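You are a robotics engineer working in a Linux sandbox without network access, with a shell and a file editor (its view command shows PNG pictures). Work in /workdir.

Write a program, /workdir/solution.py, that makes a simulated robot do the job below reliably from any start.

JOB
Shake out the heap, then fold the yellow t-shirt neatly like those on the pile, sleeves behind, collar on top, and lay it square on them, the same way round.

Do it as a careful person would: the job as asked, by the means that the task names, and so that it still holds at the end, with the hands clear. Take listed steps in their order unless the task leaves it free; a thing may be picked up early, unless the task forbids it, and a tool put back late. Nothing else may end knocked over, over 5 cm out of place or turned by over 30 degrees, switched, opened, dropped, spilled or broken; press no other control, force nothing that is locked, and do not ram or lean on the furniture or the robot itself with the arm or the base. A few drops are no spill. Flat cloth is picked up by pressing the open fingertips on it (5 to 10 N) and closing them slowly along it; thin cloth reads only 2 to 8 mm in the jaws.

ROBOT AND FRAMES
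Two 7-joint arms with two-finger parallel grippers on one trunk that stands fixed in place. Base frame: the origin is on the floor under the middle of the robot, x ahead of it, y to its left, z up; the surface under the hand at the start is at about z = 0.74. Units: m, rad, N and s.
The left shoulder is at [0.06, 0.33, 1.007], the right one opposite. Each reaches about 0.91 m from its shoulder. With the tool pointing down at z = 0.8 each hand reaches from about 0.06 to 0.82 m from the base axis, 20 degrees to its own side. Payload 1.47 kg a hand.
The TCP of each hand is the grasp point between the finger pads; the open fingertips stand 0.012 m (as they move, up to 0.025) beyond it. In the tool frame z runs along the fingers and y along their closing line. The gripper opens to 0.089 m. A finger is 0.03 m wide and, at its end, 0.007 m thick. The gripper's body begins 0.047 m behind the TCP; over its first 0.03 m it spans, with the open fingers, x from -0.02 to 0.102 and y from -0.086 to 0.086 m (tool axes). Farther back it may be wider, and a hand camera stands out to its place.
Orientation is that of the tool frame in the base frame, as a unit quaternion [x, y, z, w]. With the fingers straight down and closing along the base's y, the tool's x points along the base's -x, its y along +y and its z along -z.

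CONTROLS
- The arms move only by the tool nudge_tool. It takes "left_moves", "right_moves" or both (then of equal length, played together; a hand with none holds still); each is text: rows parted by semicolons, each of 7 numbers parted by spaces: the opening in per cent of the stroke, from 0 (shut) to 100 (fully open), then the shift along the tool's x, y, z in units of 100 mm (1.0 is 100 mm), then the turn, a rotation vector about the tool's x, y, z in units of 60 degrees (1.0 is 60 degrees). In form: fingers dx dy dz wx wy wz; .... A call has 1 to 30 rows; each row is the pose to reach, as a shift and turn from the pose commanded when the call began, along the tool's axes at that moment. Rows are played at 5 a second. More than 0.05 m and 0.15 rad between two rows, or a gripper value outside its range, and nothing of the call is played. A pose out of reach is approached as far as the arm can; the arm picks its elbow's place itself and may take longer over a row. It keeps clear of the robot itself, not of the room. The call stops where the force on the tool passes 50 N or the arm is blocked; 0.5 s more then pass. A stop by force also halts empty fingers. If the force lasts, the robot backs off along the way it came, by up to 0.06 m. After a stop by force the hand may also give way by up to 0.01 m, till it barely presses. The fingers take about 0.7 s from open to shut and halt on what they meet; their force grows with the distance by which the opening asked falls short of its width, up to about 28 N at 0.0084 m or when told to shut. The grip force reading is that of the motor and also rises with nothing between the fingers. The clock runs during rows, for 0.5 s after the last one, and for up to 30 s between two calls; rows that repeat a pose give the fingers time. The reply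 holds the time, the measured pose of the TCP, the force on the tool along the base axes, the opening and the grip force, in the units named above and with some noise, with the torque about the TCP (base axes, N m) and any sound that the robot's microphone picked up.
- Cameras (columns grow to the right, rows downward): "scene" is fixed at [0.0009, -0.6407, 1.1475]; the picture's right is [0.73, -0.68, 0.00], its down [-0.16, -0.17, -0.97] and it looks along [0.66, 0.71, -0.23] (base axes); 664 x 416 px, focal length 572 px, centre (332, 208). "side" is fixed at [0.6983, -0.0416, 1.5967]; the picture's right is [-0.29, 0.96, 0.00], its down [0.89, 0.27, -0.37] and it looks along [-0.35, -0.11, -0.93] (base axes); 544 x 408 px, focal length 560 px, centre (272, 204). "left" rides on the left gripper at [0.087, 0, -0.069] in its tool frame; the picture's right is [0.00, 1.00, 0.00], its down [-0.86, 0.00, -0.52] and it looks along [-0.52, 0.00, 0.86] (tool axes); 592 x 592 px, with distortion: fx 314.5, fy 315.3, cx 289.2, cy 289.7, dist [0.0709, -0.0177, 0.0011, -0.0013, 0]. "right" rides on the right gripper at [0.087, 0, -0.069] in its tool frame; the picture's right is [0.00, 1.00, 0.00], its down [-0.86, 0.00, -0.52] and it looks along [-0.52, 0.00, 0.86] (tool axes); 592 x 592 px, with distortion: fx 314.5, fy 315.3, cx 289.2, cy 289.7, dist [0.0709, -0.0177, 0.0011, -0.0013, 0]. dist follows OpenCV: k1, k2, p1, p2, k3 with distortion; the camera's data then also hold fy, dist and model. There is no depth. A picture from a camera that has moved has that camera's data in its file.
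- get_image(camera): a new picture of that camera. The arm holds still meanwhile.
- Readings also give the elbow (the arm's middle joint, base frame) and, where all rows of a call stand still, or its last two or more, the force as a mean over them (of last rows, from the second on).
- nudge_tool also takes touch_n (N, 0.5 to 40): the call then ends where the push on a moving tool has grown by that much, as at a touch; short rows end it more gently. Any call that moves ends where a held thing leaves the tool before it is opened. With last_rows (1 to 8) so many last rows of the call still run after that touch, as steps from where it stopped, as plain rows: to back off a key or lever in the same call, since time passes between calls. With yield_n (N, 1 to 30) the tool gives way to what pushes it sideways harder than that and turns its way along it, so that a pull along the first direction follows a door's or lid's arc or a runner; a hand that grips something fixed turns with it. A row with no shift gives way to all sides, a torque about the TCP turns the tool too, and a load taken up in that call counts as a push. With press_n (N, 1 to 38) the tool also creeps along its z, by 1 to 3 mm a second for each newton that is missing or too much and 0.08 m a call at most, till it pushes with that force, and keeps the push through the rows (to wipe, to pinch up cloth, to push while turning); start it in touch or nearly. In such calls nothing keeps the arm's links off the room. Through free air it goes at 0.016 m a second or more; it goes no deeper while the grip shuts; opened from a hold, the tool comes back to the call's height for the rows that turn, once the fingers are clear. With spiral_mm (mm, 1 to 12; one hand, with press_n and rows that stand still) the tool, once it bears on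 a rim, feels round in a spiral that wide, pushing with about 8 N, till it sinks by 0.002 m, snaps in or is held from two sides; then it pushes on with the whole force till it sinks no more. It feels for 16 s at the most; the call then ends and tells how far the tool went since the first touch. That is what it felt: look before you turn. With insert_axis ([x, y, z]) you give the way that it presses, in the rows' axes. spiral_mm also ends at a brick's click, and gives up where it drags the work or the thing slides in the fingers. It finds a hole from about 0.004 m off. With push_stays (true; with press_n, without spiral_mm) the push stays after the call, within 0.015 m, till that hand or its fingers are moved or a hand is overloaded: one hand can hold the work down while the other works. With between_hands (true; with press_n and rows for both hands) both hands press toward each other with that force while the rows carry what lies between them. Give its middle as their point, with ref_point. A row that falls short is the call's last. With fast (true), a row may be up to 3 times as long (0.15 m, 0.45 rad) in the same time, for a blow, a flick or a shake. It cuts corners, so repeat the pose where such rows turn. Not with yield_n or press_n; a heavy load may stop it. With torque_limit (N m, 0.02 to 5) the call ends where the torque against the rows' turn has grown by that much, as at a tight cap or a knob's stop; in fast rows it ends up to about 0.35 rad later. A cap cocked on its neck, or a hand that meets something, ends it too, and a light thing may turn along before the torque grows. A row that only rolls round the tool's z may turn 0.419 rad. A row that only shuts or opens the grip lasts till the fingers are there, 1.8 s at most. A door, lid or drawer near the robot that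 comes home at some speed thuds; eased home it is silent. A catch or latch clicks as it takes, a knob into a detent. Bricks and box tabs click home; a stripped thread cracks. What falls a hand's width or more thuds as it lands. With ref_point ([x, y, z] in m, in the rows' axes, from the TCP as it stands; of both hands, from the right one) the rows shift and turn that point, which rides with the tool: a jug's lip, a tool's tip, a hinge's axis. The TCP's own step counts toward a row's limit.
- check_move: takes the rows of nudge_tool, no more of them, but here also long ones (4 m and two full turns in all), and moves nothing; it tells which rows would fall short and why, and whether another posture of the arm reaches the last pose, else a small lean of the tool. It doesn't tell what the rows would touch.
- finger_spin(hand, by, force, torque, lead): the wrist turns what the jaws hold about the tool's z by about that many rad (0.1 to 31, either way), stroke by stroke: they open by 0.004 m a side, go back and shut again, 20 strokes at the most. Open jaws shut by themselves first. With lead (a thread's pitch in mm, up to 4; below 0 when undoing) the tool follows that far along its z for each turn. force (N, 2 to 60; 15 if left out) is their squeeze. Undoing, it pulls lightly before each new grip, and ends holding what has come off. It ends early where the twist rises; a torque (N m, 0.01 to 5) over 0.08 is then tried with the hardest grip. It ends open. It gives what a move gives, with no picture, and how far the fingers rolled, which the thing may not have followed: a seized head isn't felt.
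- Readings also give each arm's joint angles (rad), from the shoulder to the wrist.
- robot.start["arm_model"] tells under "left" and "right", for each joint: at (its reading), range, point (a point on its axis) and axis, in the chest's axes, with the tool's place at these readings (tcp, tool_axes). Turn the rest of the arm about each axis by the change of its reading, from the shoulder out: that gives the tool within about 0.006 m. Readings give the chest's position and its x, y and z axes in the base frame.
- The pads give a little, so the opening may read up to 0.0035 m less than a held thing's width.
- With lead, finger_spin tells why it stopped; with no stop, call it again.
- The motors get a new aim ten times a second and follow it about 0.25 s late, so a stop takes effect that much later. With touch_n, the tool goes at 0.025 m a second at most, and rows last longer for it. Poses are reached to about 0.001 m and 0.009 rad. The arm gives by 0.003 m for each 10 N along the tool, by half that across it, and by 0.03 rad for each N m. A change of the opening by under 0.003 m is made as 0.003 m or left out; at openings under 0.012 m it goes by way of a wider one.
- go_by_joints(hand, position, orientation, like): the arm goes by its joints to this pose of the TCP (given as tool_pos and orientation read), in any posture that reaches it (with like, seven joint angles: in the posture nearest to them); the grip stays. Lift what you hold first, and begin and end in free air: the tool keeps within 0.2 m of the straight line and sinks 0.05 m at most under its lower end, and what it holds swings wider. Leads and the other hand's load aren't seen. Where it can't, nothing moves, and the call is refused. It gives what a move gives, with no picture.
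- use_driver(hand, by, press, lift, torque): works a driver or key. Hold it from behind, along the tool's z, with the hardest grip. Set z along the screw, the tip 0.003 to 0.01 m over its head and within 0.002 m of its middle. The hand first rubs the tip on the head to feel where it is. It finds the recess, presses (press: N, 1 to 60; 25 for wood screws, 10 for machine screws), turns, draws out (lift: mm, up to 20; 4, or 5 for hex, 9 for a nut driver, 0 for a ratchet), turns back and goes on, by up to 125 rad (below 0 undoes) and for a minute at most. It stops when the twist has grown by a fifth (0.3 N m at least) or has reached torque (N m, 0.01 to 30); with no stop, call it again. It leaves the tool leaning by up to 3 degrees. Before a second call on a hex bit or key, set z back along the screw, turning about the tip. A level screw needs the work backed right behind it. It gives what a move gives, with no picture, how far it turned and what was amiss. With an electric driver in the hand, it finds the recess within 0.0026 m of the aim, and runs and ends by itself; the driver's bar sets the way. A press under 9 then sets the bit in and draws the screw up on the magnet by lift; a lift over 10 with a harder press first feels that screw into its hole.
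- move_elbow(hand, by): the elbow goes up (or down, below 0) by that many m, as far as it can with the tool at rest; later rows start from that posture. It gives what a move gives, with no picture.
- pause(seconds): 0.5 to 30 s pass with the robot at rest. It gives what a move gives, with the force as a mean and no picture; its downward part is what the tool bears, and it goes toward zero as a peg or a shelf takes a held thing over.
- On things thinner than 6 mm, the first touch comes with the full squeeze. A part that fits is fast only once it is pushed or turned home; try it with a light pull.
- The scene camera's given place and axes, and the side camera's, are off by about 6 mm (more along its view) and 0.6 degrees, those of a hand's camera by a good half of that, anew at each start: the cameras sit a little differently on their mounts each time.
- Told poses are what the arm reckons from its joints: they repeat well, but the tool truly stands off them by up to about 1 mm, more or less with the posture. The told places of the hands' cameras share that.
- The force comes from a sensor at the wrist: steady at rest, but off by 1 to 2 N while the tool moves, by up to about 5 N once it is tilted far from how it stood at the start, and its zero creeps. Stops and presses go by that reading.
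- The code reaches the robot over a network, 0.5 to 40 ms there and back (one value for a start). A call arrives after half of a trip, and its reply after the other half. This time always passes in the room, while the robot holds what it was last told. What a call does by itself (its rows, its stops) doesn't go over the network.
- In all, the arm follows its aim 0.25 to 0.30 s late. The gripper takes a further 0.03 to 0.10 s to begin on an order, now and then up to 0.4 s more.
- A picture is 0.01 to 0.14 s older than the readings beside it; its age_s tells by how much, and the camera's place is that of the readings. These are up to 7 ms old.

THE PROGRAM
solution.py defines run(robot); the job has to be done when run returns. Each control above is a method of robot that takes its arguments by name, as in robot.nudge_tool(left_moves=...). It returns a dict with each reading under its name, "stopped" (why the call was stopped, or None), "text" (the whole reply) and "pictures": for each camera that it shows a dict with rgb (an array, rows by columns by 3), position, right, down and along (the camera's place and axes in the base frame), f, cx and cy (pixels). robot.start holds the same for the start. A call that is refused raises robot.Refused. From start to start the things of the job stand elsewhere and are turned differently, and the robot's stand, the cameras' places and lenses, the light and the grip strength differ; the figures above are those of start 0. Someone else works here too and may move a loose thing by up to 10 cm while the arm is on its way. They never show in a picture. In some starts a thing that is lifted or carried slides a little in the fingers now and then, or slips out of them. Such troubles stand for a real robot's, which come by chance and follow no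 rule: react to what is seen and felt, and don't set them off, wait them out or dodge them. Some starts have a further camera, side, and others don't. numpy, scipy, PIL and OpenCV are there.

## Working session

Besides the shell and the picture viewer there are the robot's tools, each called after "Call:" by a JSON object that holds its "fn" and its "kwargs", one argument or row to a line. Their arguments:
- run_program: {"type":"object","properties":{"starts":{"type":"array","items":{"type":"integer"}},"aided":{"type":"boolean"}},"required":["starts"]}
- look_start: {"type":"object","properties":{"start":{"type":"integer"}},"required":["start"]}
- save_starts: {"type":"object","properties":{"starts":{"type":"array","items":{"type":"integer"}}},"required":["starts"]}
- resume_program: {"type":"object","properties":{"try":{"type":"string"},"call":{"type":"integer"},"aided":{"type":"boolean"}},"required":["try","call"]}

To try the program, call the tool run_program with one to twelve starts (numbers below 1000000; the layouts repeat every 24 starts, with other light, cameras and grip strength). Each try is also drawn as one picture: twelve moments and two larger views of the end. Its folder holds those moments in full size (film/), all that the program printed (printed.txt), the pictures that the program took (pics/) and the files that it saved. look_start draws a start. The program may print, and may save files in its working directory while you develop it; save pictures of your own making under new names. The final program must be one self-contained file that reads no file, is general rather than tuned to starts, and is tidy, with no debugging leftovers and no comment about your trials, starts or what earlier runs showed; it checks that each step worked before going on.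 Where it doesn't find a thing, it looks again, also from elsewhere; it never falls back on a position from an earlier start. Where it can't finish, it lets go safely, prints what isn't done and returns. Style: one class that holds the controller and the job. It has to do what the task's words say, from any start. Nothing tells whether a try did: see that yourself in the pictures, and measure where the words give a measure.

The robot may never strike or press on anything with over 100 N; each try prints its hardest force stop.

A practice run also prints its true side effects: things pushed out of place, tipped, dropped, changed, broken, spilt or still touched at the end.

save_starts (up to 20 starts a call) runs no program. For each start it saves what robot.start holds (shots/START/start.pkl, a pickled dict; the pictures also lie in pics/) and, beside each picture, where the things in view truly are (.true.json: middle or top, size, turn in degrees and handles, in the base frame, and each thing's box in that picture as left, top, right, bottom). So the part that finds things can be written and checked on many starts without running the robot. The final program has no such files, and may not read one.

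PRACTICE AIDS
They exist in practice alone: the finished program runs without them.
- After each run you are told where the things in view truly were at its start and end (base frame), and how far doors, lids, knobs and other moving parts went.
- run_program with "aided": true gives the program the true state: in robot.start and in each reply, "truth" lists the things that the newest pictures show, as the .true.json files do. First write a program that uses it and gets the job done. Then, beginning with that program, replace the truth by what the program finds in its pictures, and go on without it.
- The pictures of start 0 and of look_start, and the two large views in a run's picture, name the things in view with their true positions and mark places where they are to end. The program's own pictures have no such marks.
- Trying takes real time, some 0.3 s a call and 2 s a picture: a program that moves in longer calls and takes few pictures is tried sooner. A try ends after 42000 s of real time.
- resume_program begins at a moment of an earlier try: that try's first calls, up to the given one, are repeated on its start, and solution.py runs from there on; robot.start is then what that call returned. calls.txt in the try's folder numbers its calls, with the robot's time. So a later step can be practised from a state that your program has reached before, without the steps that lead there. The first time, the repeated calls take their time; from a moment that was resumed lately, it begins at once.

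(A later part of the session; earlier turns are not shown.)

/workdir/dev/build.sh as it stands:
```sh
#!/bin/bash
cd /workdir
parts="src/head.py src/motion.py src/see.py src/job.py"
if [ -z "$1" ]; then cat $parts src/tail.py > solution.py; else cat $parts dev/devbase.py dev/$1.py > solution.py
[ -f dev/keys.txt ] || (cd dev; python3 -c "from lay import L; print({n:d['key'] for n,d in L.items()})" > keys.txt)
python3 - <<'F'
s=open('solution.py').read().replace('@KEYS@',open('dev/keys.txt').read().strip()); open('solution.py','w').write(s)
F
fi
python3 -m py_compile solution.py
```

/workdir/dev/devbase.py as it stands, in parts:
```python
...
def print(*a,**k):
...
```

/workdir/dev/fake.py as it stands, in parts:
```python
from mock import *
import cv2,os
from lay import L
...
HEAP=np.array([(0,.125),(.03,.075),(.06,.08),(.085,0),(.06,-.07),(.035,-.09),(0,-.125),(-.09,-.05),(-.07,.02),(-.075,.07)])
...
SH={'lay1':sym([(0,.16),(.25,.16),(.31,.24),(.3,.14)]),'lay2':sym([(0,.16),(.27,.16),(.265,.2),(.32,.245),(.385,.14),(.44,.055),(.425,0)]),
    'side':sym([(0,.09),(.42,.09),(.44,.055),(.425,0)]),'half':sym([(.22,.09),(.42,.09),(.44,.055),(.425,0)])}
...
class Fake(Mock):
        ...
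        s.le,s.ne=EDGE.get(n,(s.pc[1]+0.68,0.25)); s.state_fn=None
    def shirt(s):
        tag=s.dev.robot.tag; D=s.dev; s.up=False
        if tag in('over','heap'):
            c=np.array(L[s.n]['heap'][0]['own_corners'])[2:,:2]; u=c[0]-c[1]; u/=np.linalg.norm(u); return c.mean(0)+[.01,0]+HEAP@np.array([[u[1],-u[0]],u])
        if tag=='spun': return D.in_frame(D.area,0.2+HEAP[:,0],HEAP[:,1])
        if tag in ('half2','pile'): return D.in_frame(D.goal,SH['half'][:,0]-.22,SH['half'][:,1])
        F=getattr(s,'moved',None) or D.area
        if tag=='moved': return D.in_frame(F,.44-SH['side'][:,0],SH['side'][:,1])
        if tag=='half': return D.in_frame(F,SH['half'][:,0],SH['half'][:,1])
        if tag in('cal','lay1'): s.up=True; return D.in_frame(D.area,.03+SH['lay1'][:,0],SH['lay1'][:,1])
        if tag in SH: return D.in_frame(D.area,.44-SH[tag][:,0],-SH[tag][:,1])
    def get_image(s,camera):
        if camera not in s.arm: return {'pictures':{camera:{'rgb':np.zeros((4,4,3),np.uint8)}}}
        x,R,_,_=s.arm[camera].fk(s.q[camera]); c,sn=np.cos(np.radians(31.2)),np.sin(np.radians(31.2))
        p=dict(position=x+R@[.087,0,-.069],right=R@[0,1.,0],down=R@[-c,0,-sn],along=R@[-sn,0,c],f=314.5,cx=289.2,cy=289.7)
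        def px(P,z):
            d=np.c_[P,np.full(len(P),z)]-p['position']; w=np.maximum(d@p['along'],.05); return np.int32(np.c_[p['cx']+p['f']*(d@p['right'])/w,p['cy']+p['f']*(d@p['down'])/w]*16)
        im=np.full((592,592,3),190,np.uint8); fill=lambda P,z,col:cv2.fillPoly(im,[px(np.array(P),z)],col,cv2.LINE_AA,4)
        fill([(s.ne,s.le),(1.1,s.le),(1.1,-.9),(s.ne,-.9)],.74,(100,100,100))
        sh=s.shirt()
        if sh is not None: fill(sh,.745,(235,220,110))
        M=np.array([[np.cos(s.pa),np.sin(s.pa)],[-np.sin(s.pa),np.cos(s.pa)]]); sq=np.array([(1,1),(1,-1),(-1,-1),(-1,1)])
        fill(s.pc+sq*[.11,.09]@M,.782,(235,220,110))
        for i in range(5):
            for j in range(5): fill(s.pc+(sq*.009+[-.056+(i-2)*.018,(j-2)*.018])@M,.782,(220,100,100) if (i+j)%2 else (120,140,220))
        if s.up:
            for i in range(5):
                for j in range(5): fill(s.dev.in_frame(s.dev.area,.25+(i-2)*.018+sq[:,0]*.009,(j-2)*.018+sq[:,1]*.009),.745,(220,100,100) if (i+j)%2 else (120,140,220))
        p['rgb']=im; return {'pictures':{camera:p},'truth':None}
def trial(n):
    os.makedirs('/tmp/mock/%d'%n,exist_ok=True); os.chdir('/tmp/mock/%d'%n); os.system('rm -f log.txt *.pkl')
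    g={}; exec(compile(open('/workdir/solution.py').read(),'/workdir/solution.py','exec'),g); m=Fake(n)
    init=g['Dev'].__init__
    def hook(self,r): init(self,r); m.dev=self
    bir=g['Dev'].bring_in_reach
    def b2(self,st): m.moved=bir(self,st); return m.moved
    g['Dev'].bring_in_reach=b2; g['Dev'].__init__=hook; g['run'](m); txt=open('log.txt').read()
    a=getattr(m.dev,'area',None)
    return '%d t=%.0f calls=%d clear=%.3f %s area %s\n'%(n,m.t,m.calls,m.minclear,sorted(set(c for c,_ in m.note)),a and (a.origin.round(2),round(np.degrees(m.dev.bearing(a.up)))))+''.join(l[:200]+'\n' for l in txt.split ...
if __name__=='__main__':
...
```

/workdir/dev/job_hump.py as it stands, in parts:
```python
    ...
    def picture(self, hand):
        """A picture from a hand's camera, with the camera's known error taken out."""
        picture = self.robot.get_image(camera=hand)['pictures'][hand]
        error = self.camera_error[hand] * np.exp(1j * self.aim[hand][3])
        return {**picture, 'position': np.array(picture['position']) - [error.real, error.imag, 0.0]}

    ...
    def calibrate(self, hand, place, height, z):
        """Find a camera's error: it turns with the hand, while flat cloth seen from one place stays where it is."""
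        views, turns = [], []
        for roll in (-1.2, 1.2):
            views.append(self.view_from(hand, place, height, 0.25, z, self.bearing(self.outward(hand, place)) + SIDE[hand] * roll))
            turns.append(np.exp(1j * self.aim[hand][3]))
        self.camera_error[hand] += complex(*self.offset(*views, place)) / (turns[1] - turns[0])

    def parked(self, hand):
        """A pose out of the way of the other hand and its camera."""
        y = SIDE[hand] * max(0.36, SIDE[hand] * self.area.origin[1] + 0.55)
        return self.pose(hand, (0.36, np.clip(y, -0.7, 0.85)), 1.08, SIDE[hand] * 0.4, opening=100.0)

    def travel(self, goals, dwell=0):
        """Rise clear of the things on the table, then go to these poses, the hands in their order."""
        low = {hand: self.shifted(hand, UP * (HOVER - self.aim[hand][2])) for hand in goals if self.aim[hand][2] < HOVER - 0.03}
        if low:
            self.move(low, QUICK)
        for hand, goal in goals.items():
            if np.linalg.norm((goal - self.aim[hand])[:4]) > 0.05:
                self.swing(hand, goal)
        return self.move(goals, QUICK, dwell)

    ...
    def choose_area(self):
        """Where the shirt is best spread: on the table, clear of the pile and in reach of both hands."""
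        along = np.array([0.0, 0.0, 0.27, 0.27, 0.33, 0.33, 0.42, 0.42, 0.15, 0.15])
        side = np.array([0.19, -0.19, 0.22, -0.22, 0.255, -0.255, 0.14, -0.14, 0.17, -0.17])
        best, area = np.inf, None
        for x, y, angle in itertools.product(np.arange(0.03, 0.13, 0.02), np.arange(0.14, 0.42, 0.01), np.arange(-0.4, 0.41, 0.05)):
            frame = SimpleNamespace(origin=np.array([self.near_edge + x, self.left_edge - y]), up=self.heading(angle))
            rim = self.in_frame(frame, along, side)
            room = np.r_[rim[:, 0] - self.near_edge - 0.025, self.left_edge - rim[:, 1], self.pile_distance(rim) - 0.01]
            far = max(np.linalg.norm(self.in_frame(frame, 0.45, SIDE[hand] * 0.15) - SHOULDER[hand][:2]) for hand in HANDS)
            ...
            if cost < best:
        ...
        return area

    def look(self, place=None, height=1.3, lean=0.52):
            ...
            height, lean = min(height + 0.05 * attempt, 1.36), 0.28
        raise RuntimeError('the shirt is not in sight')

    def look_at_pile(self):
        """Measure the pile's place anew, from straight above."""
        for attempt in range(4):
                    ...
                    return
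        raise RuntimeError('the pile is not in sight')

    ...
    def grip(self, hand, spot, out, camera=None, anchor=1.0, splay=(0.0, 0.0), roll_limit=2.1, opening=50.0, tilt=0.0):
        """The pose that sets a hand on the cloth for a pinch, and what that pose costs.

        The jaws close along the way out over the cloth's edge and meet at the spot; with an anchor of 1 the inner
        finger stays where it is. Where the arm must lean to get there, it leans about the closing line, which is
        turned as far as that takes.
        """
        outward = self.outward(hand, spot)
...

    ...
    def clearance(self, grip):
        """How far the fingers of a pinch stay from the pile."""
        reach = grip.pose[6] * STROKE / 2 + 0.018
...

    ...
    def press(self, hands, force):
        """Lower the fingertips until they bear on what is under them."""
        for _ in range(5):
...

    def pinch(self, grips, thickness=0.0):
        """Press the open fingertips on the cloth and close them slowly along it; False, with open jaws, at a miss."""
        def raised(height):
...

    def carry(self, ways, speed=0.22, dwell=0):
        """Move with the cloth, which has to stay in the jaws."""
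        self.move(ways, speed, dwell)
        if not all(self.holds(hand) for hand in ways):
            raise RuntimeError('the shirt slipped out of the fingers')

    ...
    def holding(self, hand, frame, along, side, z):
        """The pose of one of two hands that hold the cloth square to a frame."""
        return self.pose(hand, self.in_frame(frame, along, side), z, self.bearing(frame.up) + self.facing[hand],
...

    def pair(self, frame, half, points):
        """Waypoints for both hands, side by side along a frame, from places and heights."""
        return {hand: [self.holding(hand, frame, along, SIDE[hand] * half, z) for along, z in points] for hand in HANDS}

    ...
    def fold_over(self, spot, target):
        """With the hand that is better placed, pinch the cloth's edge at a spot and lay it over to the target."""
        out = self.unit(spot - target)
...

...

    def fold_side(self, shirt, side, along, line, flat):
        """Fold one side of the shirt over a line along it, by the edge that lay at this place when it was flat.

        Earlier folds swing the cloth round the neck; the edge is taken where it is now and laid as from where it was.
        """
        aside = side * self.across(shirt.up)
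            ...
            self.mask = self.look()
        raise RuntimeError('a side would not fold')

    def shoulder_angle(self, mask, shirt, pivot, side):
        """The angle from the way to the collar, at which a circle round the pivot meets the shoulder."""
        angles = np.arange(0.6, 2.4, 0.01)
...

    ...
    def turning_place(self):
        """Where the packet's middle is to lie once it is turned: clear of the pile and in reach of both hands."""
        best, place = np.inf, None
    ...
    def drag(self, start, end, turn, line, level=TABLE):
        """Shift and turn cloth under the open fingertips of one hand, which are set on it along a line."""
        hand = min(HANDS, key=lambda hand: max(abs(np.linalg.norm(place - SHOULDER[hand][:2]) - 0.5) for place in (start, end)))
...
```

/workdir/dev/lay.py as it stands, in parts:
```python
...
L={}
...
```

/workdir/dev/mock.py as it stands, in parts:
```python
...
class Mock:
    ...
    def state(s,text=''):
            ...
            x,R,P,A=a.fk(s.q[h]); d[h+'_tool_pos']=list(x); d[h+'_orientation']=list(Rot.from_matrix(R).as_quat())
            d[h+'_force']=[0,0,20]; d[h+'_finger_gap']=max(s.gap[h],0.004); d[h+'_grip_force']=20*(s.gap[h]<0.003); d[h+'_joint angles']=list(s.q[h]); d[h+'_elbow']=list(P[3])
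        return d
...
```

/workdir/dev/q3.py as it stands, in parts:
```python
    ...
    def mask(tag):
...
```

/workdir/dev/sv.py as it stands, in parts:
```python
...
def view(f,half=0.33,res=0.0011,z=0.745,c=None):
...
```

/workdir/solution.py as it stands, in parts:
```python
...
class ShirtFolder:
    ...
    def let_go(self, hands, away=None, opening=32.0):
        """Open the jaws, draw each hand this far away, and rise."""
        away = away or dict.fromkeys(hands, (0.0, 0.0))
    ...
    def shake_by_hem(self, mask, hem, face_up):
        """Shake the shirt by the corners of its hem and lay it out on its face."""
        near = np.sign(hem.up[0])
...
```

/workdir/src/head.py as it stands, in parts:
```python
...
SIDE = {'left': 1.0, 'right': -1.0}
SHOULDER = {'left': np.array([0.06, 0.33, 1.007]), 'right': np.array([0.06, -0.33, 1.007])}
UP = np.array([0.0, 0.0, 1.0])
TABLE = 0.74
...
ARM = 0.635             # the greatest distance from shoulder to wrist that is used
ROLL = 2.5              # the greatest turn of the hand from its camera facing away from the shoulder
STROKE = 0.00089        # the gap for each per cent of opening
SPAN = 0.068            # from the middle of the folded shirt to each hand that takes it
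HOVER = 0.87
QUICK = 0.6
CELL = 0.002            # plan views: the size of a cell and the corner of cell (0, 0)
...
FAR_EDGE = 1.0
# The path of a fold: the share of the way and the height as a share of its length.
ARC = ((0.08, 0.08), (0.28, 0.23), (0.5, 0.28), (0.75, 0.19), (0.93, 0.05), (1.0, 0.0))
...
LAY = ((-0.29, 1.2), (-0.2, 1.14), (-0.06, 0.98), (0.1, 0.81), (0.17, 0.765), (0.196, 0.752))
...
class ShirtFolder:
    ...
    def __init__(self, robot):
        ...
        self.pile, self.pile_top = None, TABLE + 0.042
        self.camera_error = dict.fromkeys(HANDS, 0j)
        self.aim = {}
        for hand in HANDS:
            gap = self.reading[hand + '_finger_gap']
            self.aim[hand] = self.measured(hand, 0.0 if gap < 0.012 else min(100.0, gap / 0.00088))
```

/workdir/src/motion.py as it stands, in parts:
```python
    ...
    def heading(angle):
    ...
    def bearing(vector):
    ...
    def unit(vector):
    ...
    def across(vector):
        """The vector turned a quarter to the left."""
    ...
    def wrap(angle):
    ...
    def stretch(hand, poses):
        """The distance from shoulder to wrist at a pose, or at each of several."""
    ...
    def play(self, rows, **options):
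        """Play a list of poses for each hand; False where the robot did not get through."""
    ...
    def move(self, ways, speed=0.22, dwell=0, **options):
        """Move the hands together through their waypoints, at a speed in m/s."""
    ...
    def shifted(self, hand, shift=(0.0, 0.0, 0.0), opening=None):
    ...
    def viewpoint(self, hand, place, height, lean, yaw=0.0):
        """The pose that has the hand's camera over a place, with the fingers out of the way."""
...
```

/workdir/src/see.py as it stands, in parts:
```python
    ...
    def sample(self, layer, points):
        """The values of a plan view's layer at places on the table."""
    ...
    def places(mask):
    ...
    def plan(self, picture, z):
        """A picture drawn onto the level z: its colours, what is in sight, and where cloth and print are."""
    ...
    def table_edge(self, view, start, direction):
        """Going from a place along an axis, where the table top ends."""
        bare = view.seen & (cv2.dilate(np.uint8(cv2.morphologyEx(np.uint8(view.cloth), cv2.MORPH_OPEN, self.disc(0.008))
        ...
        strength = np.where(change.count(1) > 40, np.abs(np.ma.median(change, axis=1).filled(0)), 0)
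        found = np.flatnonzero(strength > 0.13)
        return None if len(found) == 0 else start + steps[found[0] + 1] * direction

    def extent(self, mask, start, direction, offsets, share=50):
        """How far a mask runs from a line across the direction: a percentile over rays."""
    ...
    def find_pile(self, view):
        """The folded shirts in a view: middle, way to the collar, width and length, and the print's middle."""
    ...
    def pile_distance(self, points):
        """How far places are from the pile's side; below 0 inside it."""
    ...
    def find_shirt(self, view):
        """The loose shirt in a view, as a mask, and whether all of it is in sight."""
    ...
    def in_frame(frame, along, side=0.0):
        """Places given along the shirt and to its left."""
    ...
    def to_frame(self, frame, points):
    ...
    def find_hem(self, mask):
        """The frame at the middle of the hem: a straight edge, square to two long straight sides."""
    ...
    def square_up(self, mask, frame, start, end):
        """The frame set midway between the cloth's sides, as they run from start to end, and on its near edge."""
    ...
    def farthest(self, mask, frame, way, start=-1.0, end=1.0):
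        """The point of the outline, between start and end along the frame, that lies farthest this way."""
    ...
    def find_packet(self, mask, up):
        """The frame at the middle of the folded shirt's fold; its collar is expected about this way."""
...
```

View /workdir/v/m.png

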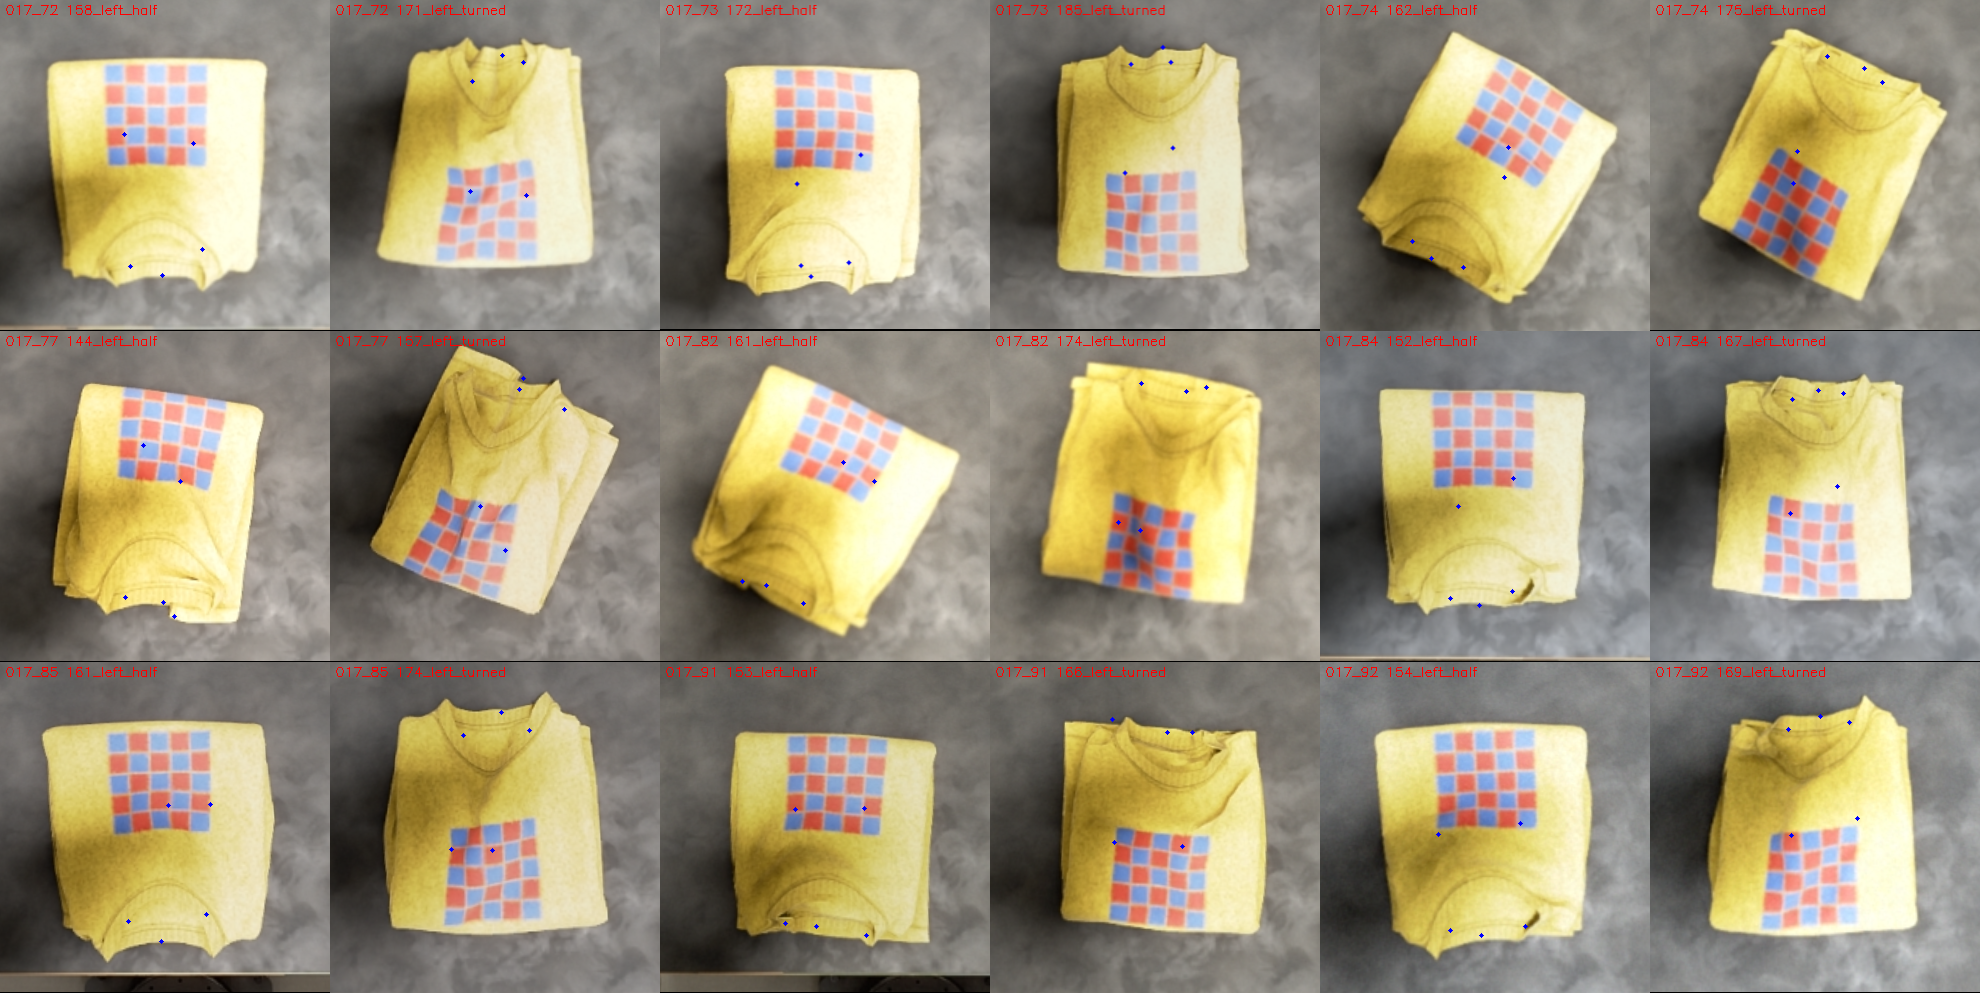

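```bash
cd /workdir; cp src/job.py dev/job_mirror.py; cat > src/job.py <<'E'

    # ---- looking ----

    def picture(self, hand):
        """A picture from a hand's camera, with the camera's known error taken out."""
        picture = self.robot.get_image(camera=hand)['pictures'][hand]
        error = self.camera_error[hand] * np.exp(1j * self.aim[hand][3])
        return {**picture, 'position': np.array(picture['position']) - [error.real, error.imag, 0.0]}

    def view_from(self, hand, place, height, lean, z, yaw=0.0):
        other = HANDS[hand == 'left']
        self.travel({other: self.parked(other), hand: self.viewpoint(hand, place, height, lean, yaw)}, 2)
        return self.plan(self.picture(hand), z)

    def calibrate(self, hand, place, height, z):
        """Find a camera's error: it turns with the hand, while flat cloth seen from one place stays where it is."""
        views, turns = [], []
        for roll in (-1.2, 1.2):
            views.append(self.view_from(hand, place, height, 0.25, z, self.bearing(self.outward(hand, place)) + SIDE[hand] * roll))
            turns.append(np.exp(1j * self.aim[hand][3]))
        self.camera_error[hand] += complex(*self.offset(*views, place)) / (turns[1] - turns[0])

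    def parked(self, hand):
        """A pose out of the way of the other hand and its camera."""
        y = SIDE[hand] * max(0.36, SIDE[hand] * self.area.origin[1] + 0.55)
        return self.pose(hand, (0.36, np.clip(y, -0.7, 0.85)), 1.08, SIDE[hand] * 0.4, opening=100.0)

    def travel(self, goals, dwell=0):
        """Rise clear of the things on the table, then go to these poses, the hands in their order."""
        low = {hand: self.shifted(hand, UP * (HOVER - self.aim[hand][2])) for hand in goals if self.aim[hand][2] < HOVER - 0.03}
        if low:
            self.move(low, QUICK)
        for hand, goal in goals.items():
            if np.linalg.norm((goal - self.aim[hand])[:4]) > 0.05:
                self.swing(hand, goal)
        return self.move(goals, QUICK, dwell)

    def overview(self, attempt):
        """A picture of the whole table from each hand, at each attempt from another place."""
        x, y, shift = OUTLOOKS[attempt]
        self.travel({hand: self.viewpoint(hand, (x, SIDE[hand] * y + shift), 1.33, 0.47) for hand in HANDS}, 3)
        return {hand: self.picture(hand) for hand in HANDS}

    def survey(self):
        """Find the table's edges and the pile, and choose where to work."""
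        for attempt in range(len(OUTLOOKS)):
            pictures = self.overview(attempt)
            self.near_edge, self.left_edge = 0.0, 1.0
            self.left_edge = self.table_edge(self.plan(pictures['left'], TABLE), np.array([0.6, 0.1]), np.array([0, 1.0]))[1]
            self.near_edge = self.table_edge(self.plan(pictures['right'], TABLE), np.array([0.45, -0.24]), np.array([-1.0, 0]))[0]
            piles = [(abs(pile.centre[1] - picture['position'][1]), pile) for picture in pictures.values()
                     for pile in self.find_pile(self.plan(picture, self.pile_top))]
            if piles:
                self.pile = min(piles, key=lambda item: item[0])[1]
                self.area = self.choose_area()
                return pictures
        raise LookupError('no pile of folded shirts is in sight')

    def locate(self, pictures):
        """The middle of the loose shirt in the picture that shows the most of it, or None."""
        masks = [self.find_shirt(self.plan(picture, TABLE + 0.005))[0] for picture in pictures.values()]
        masks = [mask for mask in masks if mask is not None]
        return self.places(max(masks, key=np.sum)).mean(0) if masks else None

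    def choose_area(self):
        """Where the shirt is best spread: on the table, clear of the pile and in reach of both hands."""
        along = np.repeat([0.0, 0.15, 0.27, 0.33, 0.42], 2)
        side = np.outer([0.19, 0.17, 0.22, 0.255, 0.14], [1, -1]).ravel()
        best, area = np.inf, None
        for x, y, angle in itertools.product(np.arange(0.03, 0.13, 0.02), np.arange(0.14, 0.42, 0.01), np.arange(-0.4, 0.41, 0.05)):
            frame = SimpleNamespace(origin=np.array([self.near_edge + x, self.left_edge - y]), up=self.heading(angle))
            rim = self.in_frame(frame, along, side)
            room = np.r_[rim[:, 0] - self.near_edge - 0.025, self.left_edge - rim[:, 1], self.pile_distance(rim) - 0.01]
            far = max(np.linalg.norm(self.in_frame(frame, 0.45, SIDE[hand] * 0.15) - SHOULDER[hand][:2]) for hand in HANDS)
            cost = (10 * np.maximum(-room, 0).sum() + 0.6 * np.maximum(0.02 - room, 0).sum() + 0.12 * abs(angle)
                    + 0.3 * max(far - 0.72, 0) + 4 * max(far - 0.87, 0) + 0.5 * max(0.33 - frame.origin[0], 0))
            if cost < best:
                best, area = cost, frame
        return area

    def look(self, place=None, height=1.3, lean=0.52, z=TABLE + 0.005):
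        """Look down with the left hand's camera until all of the shirt is in sight, and keep it as a mask."""
        place = self.in_frame(self.area, 0.1) if place is None else place
        for attempt in range(len(OUTLOOKS)):
            if place is not None:
                self.view = self.view_from('left', place, height, lean, z)
                self.mask, whole = self.find_shirt(self.view)
                if whole:
                    return
            place = self.locate(self.overview(attempt)) if self.mask is None else self.places(self.mask).mean(0)
            height, lean = min(height + 0.05 * attempt, 1.36), 0.28
        if self.mask is None:
            raise LookupError('the shirt is not in sight')

    def look_at_pile(self):
        """Measure the pile's place anew, from straight above."""
        for attempt, shift in enumerate(((0.0, 0.0), (0.0, 0.0), (-0.08, -0.06), (-0.08, 0.06), (0.0, 0.0))):
            piles = self.find_pile(self.view_from('right', self.pile.centre + shift, 1.2 + 0.03 * attempt, 0.25, self.pile_top))
            piles = [pile for pile in piles if np.linalg.norm(pile.centre - self.pile.centre) < 0.15]
            if piles:
                moved = np.linalg.norm(piles[0].centre - self.pile.centre)
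                self.pile = piles[0]
                if moved < 0.04:
                    return
        raise LookupError('the pile is not in sight')

    # ---- handling cloth ----

    def grip(self, hand, spot, out, camera=None, anchor=1.0, splay=(0.0, 0.0), roll_limit=2.1, opening=50.0, tilt=0.0):
        """The pose that sets a hand on the cloth for a pinch, and what that pose costs.

        The jaws close along the way out over the cloth's edge and meet at the spot; with an anchor of 1 the inner
        finger stays where it is. Where the arm must lean to get there, it leans about the closing line, which is
        turned as far as that takes.
        """
        outward = self.outward(hand, spot)
        camera = outward if camera is None else camera
        for turn, extra in sorted(itertools.product(np.linspace(-1.5, 1.5, 21), np.arange(0, 0.75, 0.03)),
                                  key=lambda pair: abs(pair[0]) + 2 * pair[1]):
            line = self.heading(self.bearing(out) + turn)
            normal = self.across(line)
            rolls = [self.wrap(self.bearing(sign * normal) - self.bearing(outward)) for sign in (1, -1)]
            yaw = max((self.bearing(outward) + roll for roll in rolls if abs(roll) < roll_limit),
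                      key=lambda yaw: self.heading(yaw) @ camera)
            lean = np.clip(normal @ splay + extra * np.sign(normal @ outward), -0.75, 0.75)
            pose = self.pose(hand, spot + anchor * line * (opening - 6) * STROKE / 2, TABLE + 0.015 * np.sin(abs(lean)),
                             yaw, lean * normal - tilt * line, opening)
            best = SimpleNamespace(pose=pose, spot=spot, line=line, anchor=anchor, cost=abs(turn) + 2 * extra)
            if max(self.stretch(hand, pose), self.stretch(hand, np.r_[spot, pose[2:]])) <= ARM - 0.004:
                return best
        best.cost = 9.0
        return best

    def clearance(self, grip):
        """How far the fingers of a pinch stay from the pile."""
        reach = grip.pose[6] * STROKE / 2 + 0.018
        rim = [grip.pose[:2] + a * reach * grip.line + b * 0.016 * self.across(grip.line)
               for a in (-1, -0.5, 0, 0.5, 1) for b in (-1, 1)]
        return self.pile_distance(rim).min()

    def holds(self, hand):
        """Whether there is cloth in the jaws; a very thin gap counts only under the full squeeze."""
        gap = self.reading[hand + '_finger_gap']
        return (0.0012 if self.reading[hand + '_grip_force'] > 10 else 0.002) < gap < 0.017

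    def press(self, hands, force):
        """Lower the fingertips until they bear on what is under them."""
        for _ in range(6):
            self.play({hand: [self.aim[hand]] * 4 for hand in hands}, press_n=force)
            if all(self.reading[hand + '_force'][2] > 0.65 * force for hand in hands):
                return True
        return False

    def pinch(self, grips, thickness=0.0):
        """Press the open fingertips on the cloth and close them slowly along it; False, with open jaws, at a miss."""
        def raised(height):
            return {hand: grip.pose + np.r_[-0.012 * grip.pose[4:6], height, 0, 0, 0, 0] for hand, grip in grips.items()}
        idle = {hand: self.parked(hand) for hand in HANDS if hand not in grips}
        if not (self.travel({**idle, **raised(HOVER - TABLE)}) and self.move(raised(0.01 + thickness))):
            return False
        self.press(list(grips), 7)
        count = int(max(grip.pose[6] for grip in grips.values()) / 5)
        rows = {hand: [self.shifted(hand, np.r_[-grip.anchor * (grip.pose[6] - max(opening, 6)) * STROKE / 2 * grip.line, 0.0], opening)
                       for opening in [*np.linspace(grip.pose[6], 14, count)[1:], 0.0]] for hand, grip in grips.items()}
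        if not self.play(rows, press_n=7):
            self.play({hand: [self.shifted(hand, opening=0.0)] * 2 for hand in grips})
        if all(self.holds(hand) for hand in grips):
            return True
        self.let_go(list(grips))
        return False

    def carry(self, ways, speed=0.22, dwell=0):
        """Move with the cloth, which has to stay in the jaws."""
        for _ in range(3):
            arrived = self.move(ways, speed, dwell)
            if not all(self.holds(hand) for hand in ways):
                raise RuntimeError('the shirt slipped out of the fingers')
            if arrived:
                return
            hand = next(iter(ways))
            points = np.array([pose[:3] for pose in ways[hand]])
            nearest = np.argmin(np.linalg.norm(points - self.aim[hand][:3], axis=1))
            ways = {hand: way[min(nearest + 1, len(way) - 1):] for hand, way in ways.items()}

    def let_go(self, hands, away=None, opening=32.0):
        """Open the jaws, draw each hand this far away, and rise."""
        away = away or dict.fromkeys(hands, (0.0, 0.0))
        self.move({hand: [self.shifted(hand, opening=opening), self.shifted(hand, np.r_[away[hand], 0.004], opening),
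                          self.shifted(hand, np.r_[away[hand], 0.05], opening)] for hand in hands}, 0.15)

    def put_down(self):
        """Lay whatever the hands still hold on the free part of the table, and open them."""
        holders = [hand for hand in HANDS if self.holds(hand) and self.aim[hand][6] < 1]
        if len(holders) == 1 and self.aim[holders[0]][2] > HOVER:
            hand, other = holders[0], HANDS[holders[0] == 'left']
            self.move({other: self.parked(other)})
            self.move({hand: [self.pose(hand, self.in_frame(self.area, 0.2, -SIDE[hand] * side), z)
                              for side, z in ((0.15, 1.26), (0.15, 1.15), (-0.12, 0.79))]})
        elif holders:
            drop = min(self.aim[hand][2] for hand in holders) - self.pile_top - 0.03
            self.move({hand: self.shifted(hand, -UP * max(drop, 0.0)) for hand in holders})
        self.let_go([hand for hand in HANDS if self.aim[hand][6] < 30] or HANDS)

    def holding(self, hand, frame, along, side, z, pitch=0.0):
        """The pose of one of two hands that hold the cloth square to a frame."""
        return self.pose(hand, self.in_frame(frame, along, side), z, self.bearing(frame.up) + self.facing[hand],
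                         pitch * frame.up - SIDE[hand] * self.splay[hand] * self.across(frame.up))

    def pair(self, frame, half, points):
        """Waypoints for both hands, side by side along a frame, from places and heights."""
        return {hand: [self.holding(hand, frame, along, SIDE[hand] * half, *rest) for along, *rest in points] for hand in HANDS}

    def hold_square_to(self, up):
        """Note how the hands stand to the cloth that they hold far apart; half of their distance."""
        self.facing = {hand: self.aim[hand][3] - self.bearing(up) for hand in HANDS}
        self.splay = dict.fromkeys(HANDS, 0.0)
        return np.linalg.norm(self.aim['left'][:2] - self.aim['right'][:2]) / 2

    def drag(self, start, end, turn, line, force=8.0, opening=100.0):
        """Shift and turn cloth under the open fingertips of one hand, which are set on it along a line."""
        hand = min(HANDS, key=lambda hand: max(abs(np.linalg.norm(place - SHOULDER[hand][:2]) - 0.5) for place in (start, end)))
        middle = np.mean([self.bearing(self.outward(hand, place)) for place in (start, end)])
        yaw = min((self.bearing(line) + quarter * np.pi / 2 for quarter in (-3, -1, 1, 3)), key=lambda yaw: abs(yaw + turn / 2 - middle))
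        yaw = np.clip(yaw + turn / 2 - middle, abs(turn) / 2 - ROLL + 0.2, ROLL - 0.2 - abs(turn) / 2) + middle - turn / 2
        other = HANDS[hand == 'left']
        self.travel({other: self.parked(other), hand: self.pose(hand, start, HOVER, yaw, opening=opening)})
        self.move({hand: self.pose(hand, start, TABLE + 0.02)}, 0.12)
        self.press([hand], force)
        begin, goal = self.aim[hand], self.pose(hand, end, self.aim[hand][2], yaw + turn, opening=100.0)
        self.move({hand: goal}, 0.05, press_n=force)
        self.move({hand: self.shifted(hand, UP * 0.06)}, 0.12)

    # ---- shaking out ----

    def shake(self, half, along, z):
        self.carry(self.pair(self.area, half, [(along, z - 0.07), (along, z), (along, z - 0.07), (along, z)]), 0.65, 2)

    def corner_grip(self, hand, corner, line, depth):
        options = []
        for inset, aside, turn in itertools.product((0.0, 0.01, 0.02), (0, -0.5, 0.5), (0, 0.4, -0.4, 0.8, -0.8, 1.2, -1.2, 1.57)):
            spot = corner.place - (depth + inset) * self.heading(self.bearing(corner.out) + aside)
            grip = self.grip(hand, spot, self.heading(self.bearing(line) + turn), corner.out, anchor=0.0)
            grip.cost += 40 * inset + 0.5 * abs(aside) + 0.4 * abs(turn) + 300 * max(0.008 - self.clearance(grip), 0)
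            options.append(grip)
            if grip.cost < 0.01:
                break
        return min(options, key=lambda grip: grip.cost)

    def shake_by_corners(self, rank, misses):
        """Lift the shirt by two far corners, stretch it, shake it and lay it down; a rank above 0 takes a third corner."""
        corners = self.corners(self.mask)
        if len(corners) < 3:
            raise RuntimeError('the shirt shows no corners')
        first, second = max(itertools.combinations(corners, 2),
                            key=lambda two: np.linalg.norm(two[0].place - two[1].place) + 0.02 * (two[0].turn + two[1].turn))
        third = max(corners, key=lambda corner: abs((corner.place - first.place) @ self.across(second.place - first.place)))
        pair = ((first, second), (first, third), (second, third))[rank % 3]
        if np.linalg.norm(pair[0].place - pair[1].place) < 0.22:
            pair = first, second
        middle = (pair[0].place + pair[1].place) / 2
        left, right = sorted(pair, key=lambda corner: -corner.place @ self.across(self.unit(middle)))
        ahead = -self.across(self.unit(left.place - right.place))
        depth = 0.022 + 0.007 * (misses % 3)
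        if not self.pinch({'left': self.corner_grip('left', left, ahead, depth), 'right': self.corner_grip('right', right, ahead, depth)}):
            return False
        half = self.hold_square_to(ahead)
        self.carry({hand: [self.shifted(hand, UP * 0.1)] + way for hand, way in self.pair(self.area, half, [(0.12, 1.15)]).items()})
        for _ in range(2):
            half = self.hold_square_to(self.area.up)
            if not self.move(self.pair(self.area, half + 0.09, [(0.12, 1.15)]), 0.025, touch_n=2.5):
                break
        half = self.hold_square_to(self.area.up) - 0.008
        self.shake(half, 0.12, 1.15)
        for shift in np.arange(0.0, 0.12, 0.01):
            frame = SimpleNamespace(origin=self.in_frame(self.area, 0.0, shift), up=self.area.up)
            if self.pile_distance(self.in_frame(frame, np.linspace(0.2, 0.34, 8), -half)).min() > 0.035:
                break
        self.carry(self.pair(frame, half, [(0.0, 1.1), (0.0, 1.04), (0.14, 0.89), (0.26, 0.8), (0.34, 0.765)]))
        self.let_go(HANDS)
        return True

    def shake_by_hem(self, hem, face_up, misses):
        """Shake the shirt by the corners of its hem and lay it out on its face."""
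        grips = {}
        for hand in HANDS:
            along, side = self.farthest(self.mask, hem, [-1, SIDE[hand]])
            grips[hand] = self.grip(hand, self.in_frame(hem, along + 0.022 + 0.005 * (misses % 3), side - SIDE[hand] * 0.018),
                                    -hem.up, SIDE[hand] * self.across(hem.up))
        if not self.pinch(grips):
            return False
        half = self.hold_square_to(hem.up)
        self.carry(self.pair(self.area, half, [(0.1, 0.9), (0.22, 1.26)]))
        self.shake(half, 0.22, 1.26)
        way = 1 if face_up else -1
        path = [(0.22 + way * along, z) for along, z in LAY]
        self.carry(self.pair(self.area, half, path[:1]))
        self.carry(self.pair(self.area, half, path[1:]), 0.2)
        self.let_go(HANDS, dict.fromkeys(HANDS, 0.01 * way * self.area.up))
        return True

    def unevenness(self, shirt):
        """How much one shoulder lacks against the other, and the whole against its proper length."""
        left, right = (np.array([self.extent(self.mask, self.in_frame(shirt, 0.2, side * offset), shirt.up, [0.0])
                                 for offset in np.arange(0.02, 0.141, 0.005)]) for side in (1, -1))
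        return np.abs(left - right).mean() + max(2.6 * shirt.half - shirt.length, 0)

    def spread(self, place):
        """Shake the shirt out until it lies flat on its face, with its hem toward the robot; its frame."""
        self.look(place, 1.2, 0.3)
        shakes = lays = misses = 0
        for _ in range(14):
            hem = self.find_hem(self.mask)
            if hem is None:
                done = self.shake_by_corners(shakes * (shakes > 1), misses)
                shakes, lays = shakes + done, 0
            elif hem.up @ self.area.up < 0.7:
                turn = self.wrap(self.bearing(self.area.up) - self.bearing(hem.up))
                self.drag(self.places(self.mask).mean(0), self.in_frame(self.area, 0.2), turn, self.across(hem.up))
                done, lays = True, 0
            else:
                shirt = self.square_up(self.mask, hem, 0.04, 0.21 if lays else 0.14)
                face_up = (self.view.printed & self.mask).sum() * CELL ** 2 > 0.004
                print('lay', lays, shirt, face_up, self.unevenness(shirt))
                if lays and not face_up and self.unevenness(shirt) < 0.004 + 0.004 * lays:
                    return shirt
                done = self.shake_by_hem(shirt, face_up, misses)
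                lays += done
            misses = 0 if done else misses + 1
            if done and not self.camera_error['left']:
                self.calibrate('left', self.in_frame(self.area, 0.2), 1.3, TABLE + 0.005)
            self.look()
        raise RuntimeError('the shirt would not lie flat')

    # ---- folding ----

    def fold_over(self, spot, target):
        """With the hand that is better placed, pinch the cloth's edge at a spot and lay it over to the target."""
        out = self.unit(spot - target)
        grips = {hand: self.grip(hand, spot, out) for hand in HANDS}

        def awkward(hand):
            distances = [np.linalg.norm(place - SHOULDER[hand][:2]) for place in (spot, target)]
            return grips[hand].cost + max(distances) + 8 * max(0.31 - distances[0], 0)
        hand = min(HANDS, key=awkward)
        if self.pinch({hand: grips[hand]}):
            start = self.aim[hand]
            span = np.linalg.norm(target - spot)
            self.move({hand: [self.pose(hand, start[:2] + share * (target - start[:2]), TABLE + 0.014 + rise * span, lean=start[4:6])
                              for share, rise in ARC]}, 0.16)
            self.let_go([hand], {hand: -0.008 * out})

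    def fold_side(self, shirt, side, along, line, flat):
        """Fold one side of the shirt over a line along it, by the edge that lay at this place when it was flat.

        Earlier folds swing the cloth round the neck; the edge is taken where it is now and laid as from where it was.
        """
        aside = side * self.across(shirt.up)
        rays = [-0.008, 0.0, 0.008]
        edge = self.in_frame(shirt, along) + self.extent(flat, self.in_frame(shirt, along), aside, rays) * aside
        sleeve = along > shirt.length / 2
        pivot = self.in_frame(shirt, 0.86 * shirt.length if sleeve else along, side * 0.06)
        for attempt in range(4):
            if self.extent(self.mask, self.in_frame(shirt, along), aside, rays) < line + 0.03:
                return
            swing = self.shoulder_angle(self.mask, shirt, pivot, side) - self.shoulder_angle(flat, shirt, pivot, side)
            way = self.heading(self.bearing(edge - pivot) + 0.9 * side * np.clip(swing, 0, 0.35) * sleeve)
            reach = self.extent(self.mask, pivot, way, rays) - 0.023 - 0.005 * attempt
            was = self.to_frame(shirt, pivot + reach * self.unit(edge - pivot))
            self.fold_over(pivot + reach * way, self.in_frame(shirt, was[0], 2 * side * line - was[1]))
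            self.look()
        raise RuntimeError('a side would not fold')

    def shoulder_angle(self, mask, shirt, pivot, side):
        """The angle from the way to the collar, at which a circle round the pivot meets the shoulder."""
        angles = np.arange(0.6, 2.4, 0.01)
        circle = pivot + 0.115 * self.heading(self.bearing(shirt.up) + side * angles).T
        return angles[np.argmax(self.sample(mask, circle))]

    def fold_sides(self, shirt):
        """Fold both sides and their sleeves onto the back; the frame of the strip that is left."""
        flat = self.mask
        for along, inset in ((0.024, self.P['hem_in']), (0.72 * shirt.length, self.P['sleeve_in'])):
            for side in (-1, 1):
                self.fold_side(shirt, side, along, self.pile.width / 2 - inset, flat)
        return self.square_up(self.mask, shirt, 0.03, 0.37)

    def bring_in_reach(self, strip):
        """Where a shoulder of the strip is too far for its hand, slide the strip nearer; its frame then."""
        def too_far(frame):
            return max(np.linalg.norm(self.in_frame(frame, along, SIDE[hand] * SPAN) - SHOULDER[hand][:2]) - 0.79
                       for hand in HANDS for along in (-0.19, 0.19))
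        now = SimpleNamespace(origin=self.in_frame(strip, strip.length / 2), up=strip.up)
        if too_far(now) < 0.04:
            return strip
        best, goal = np.inf, None
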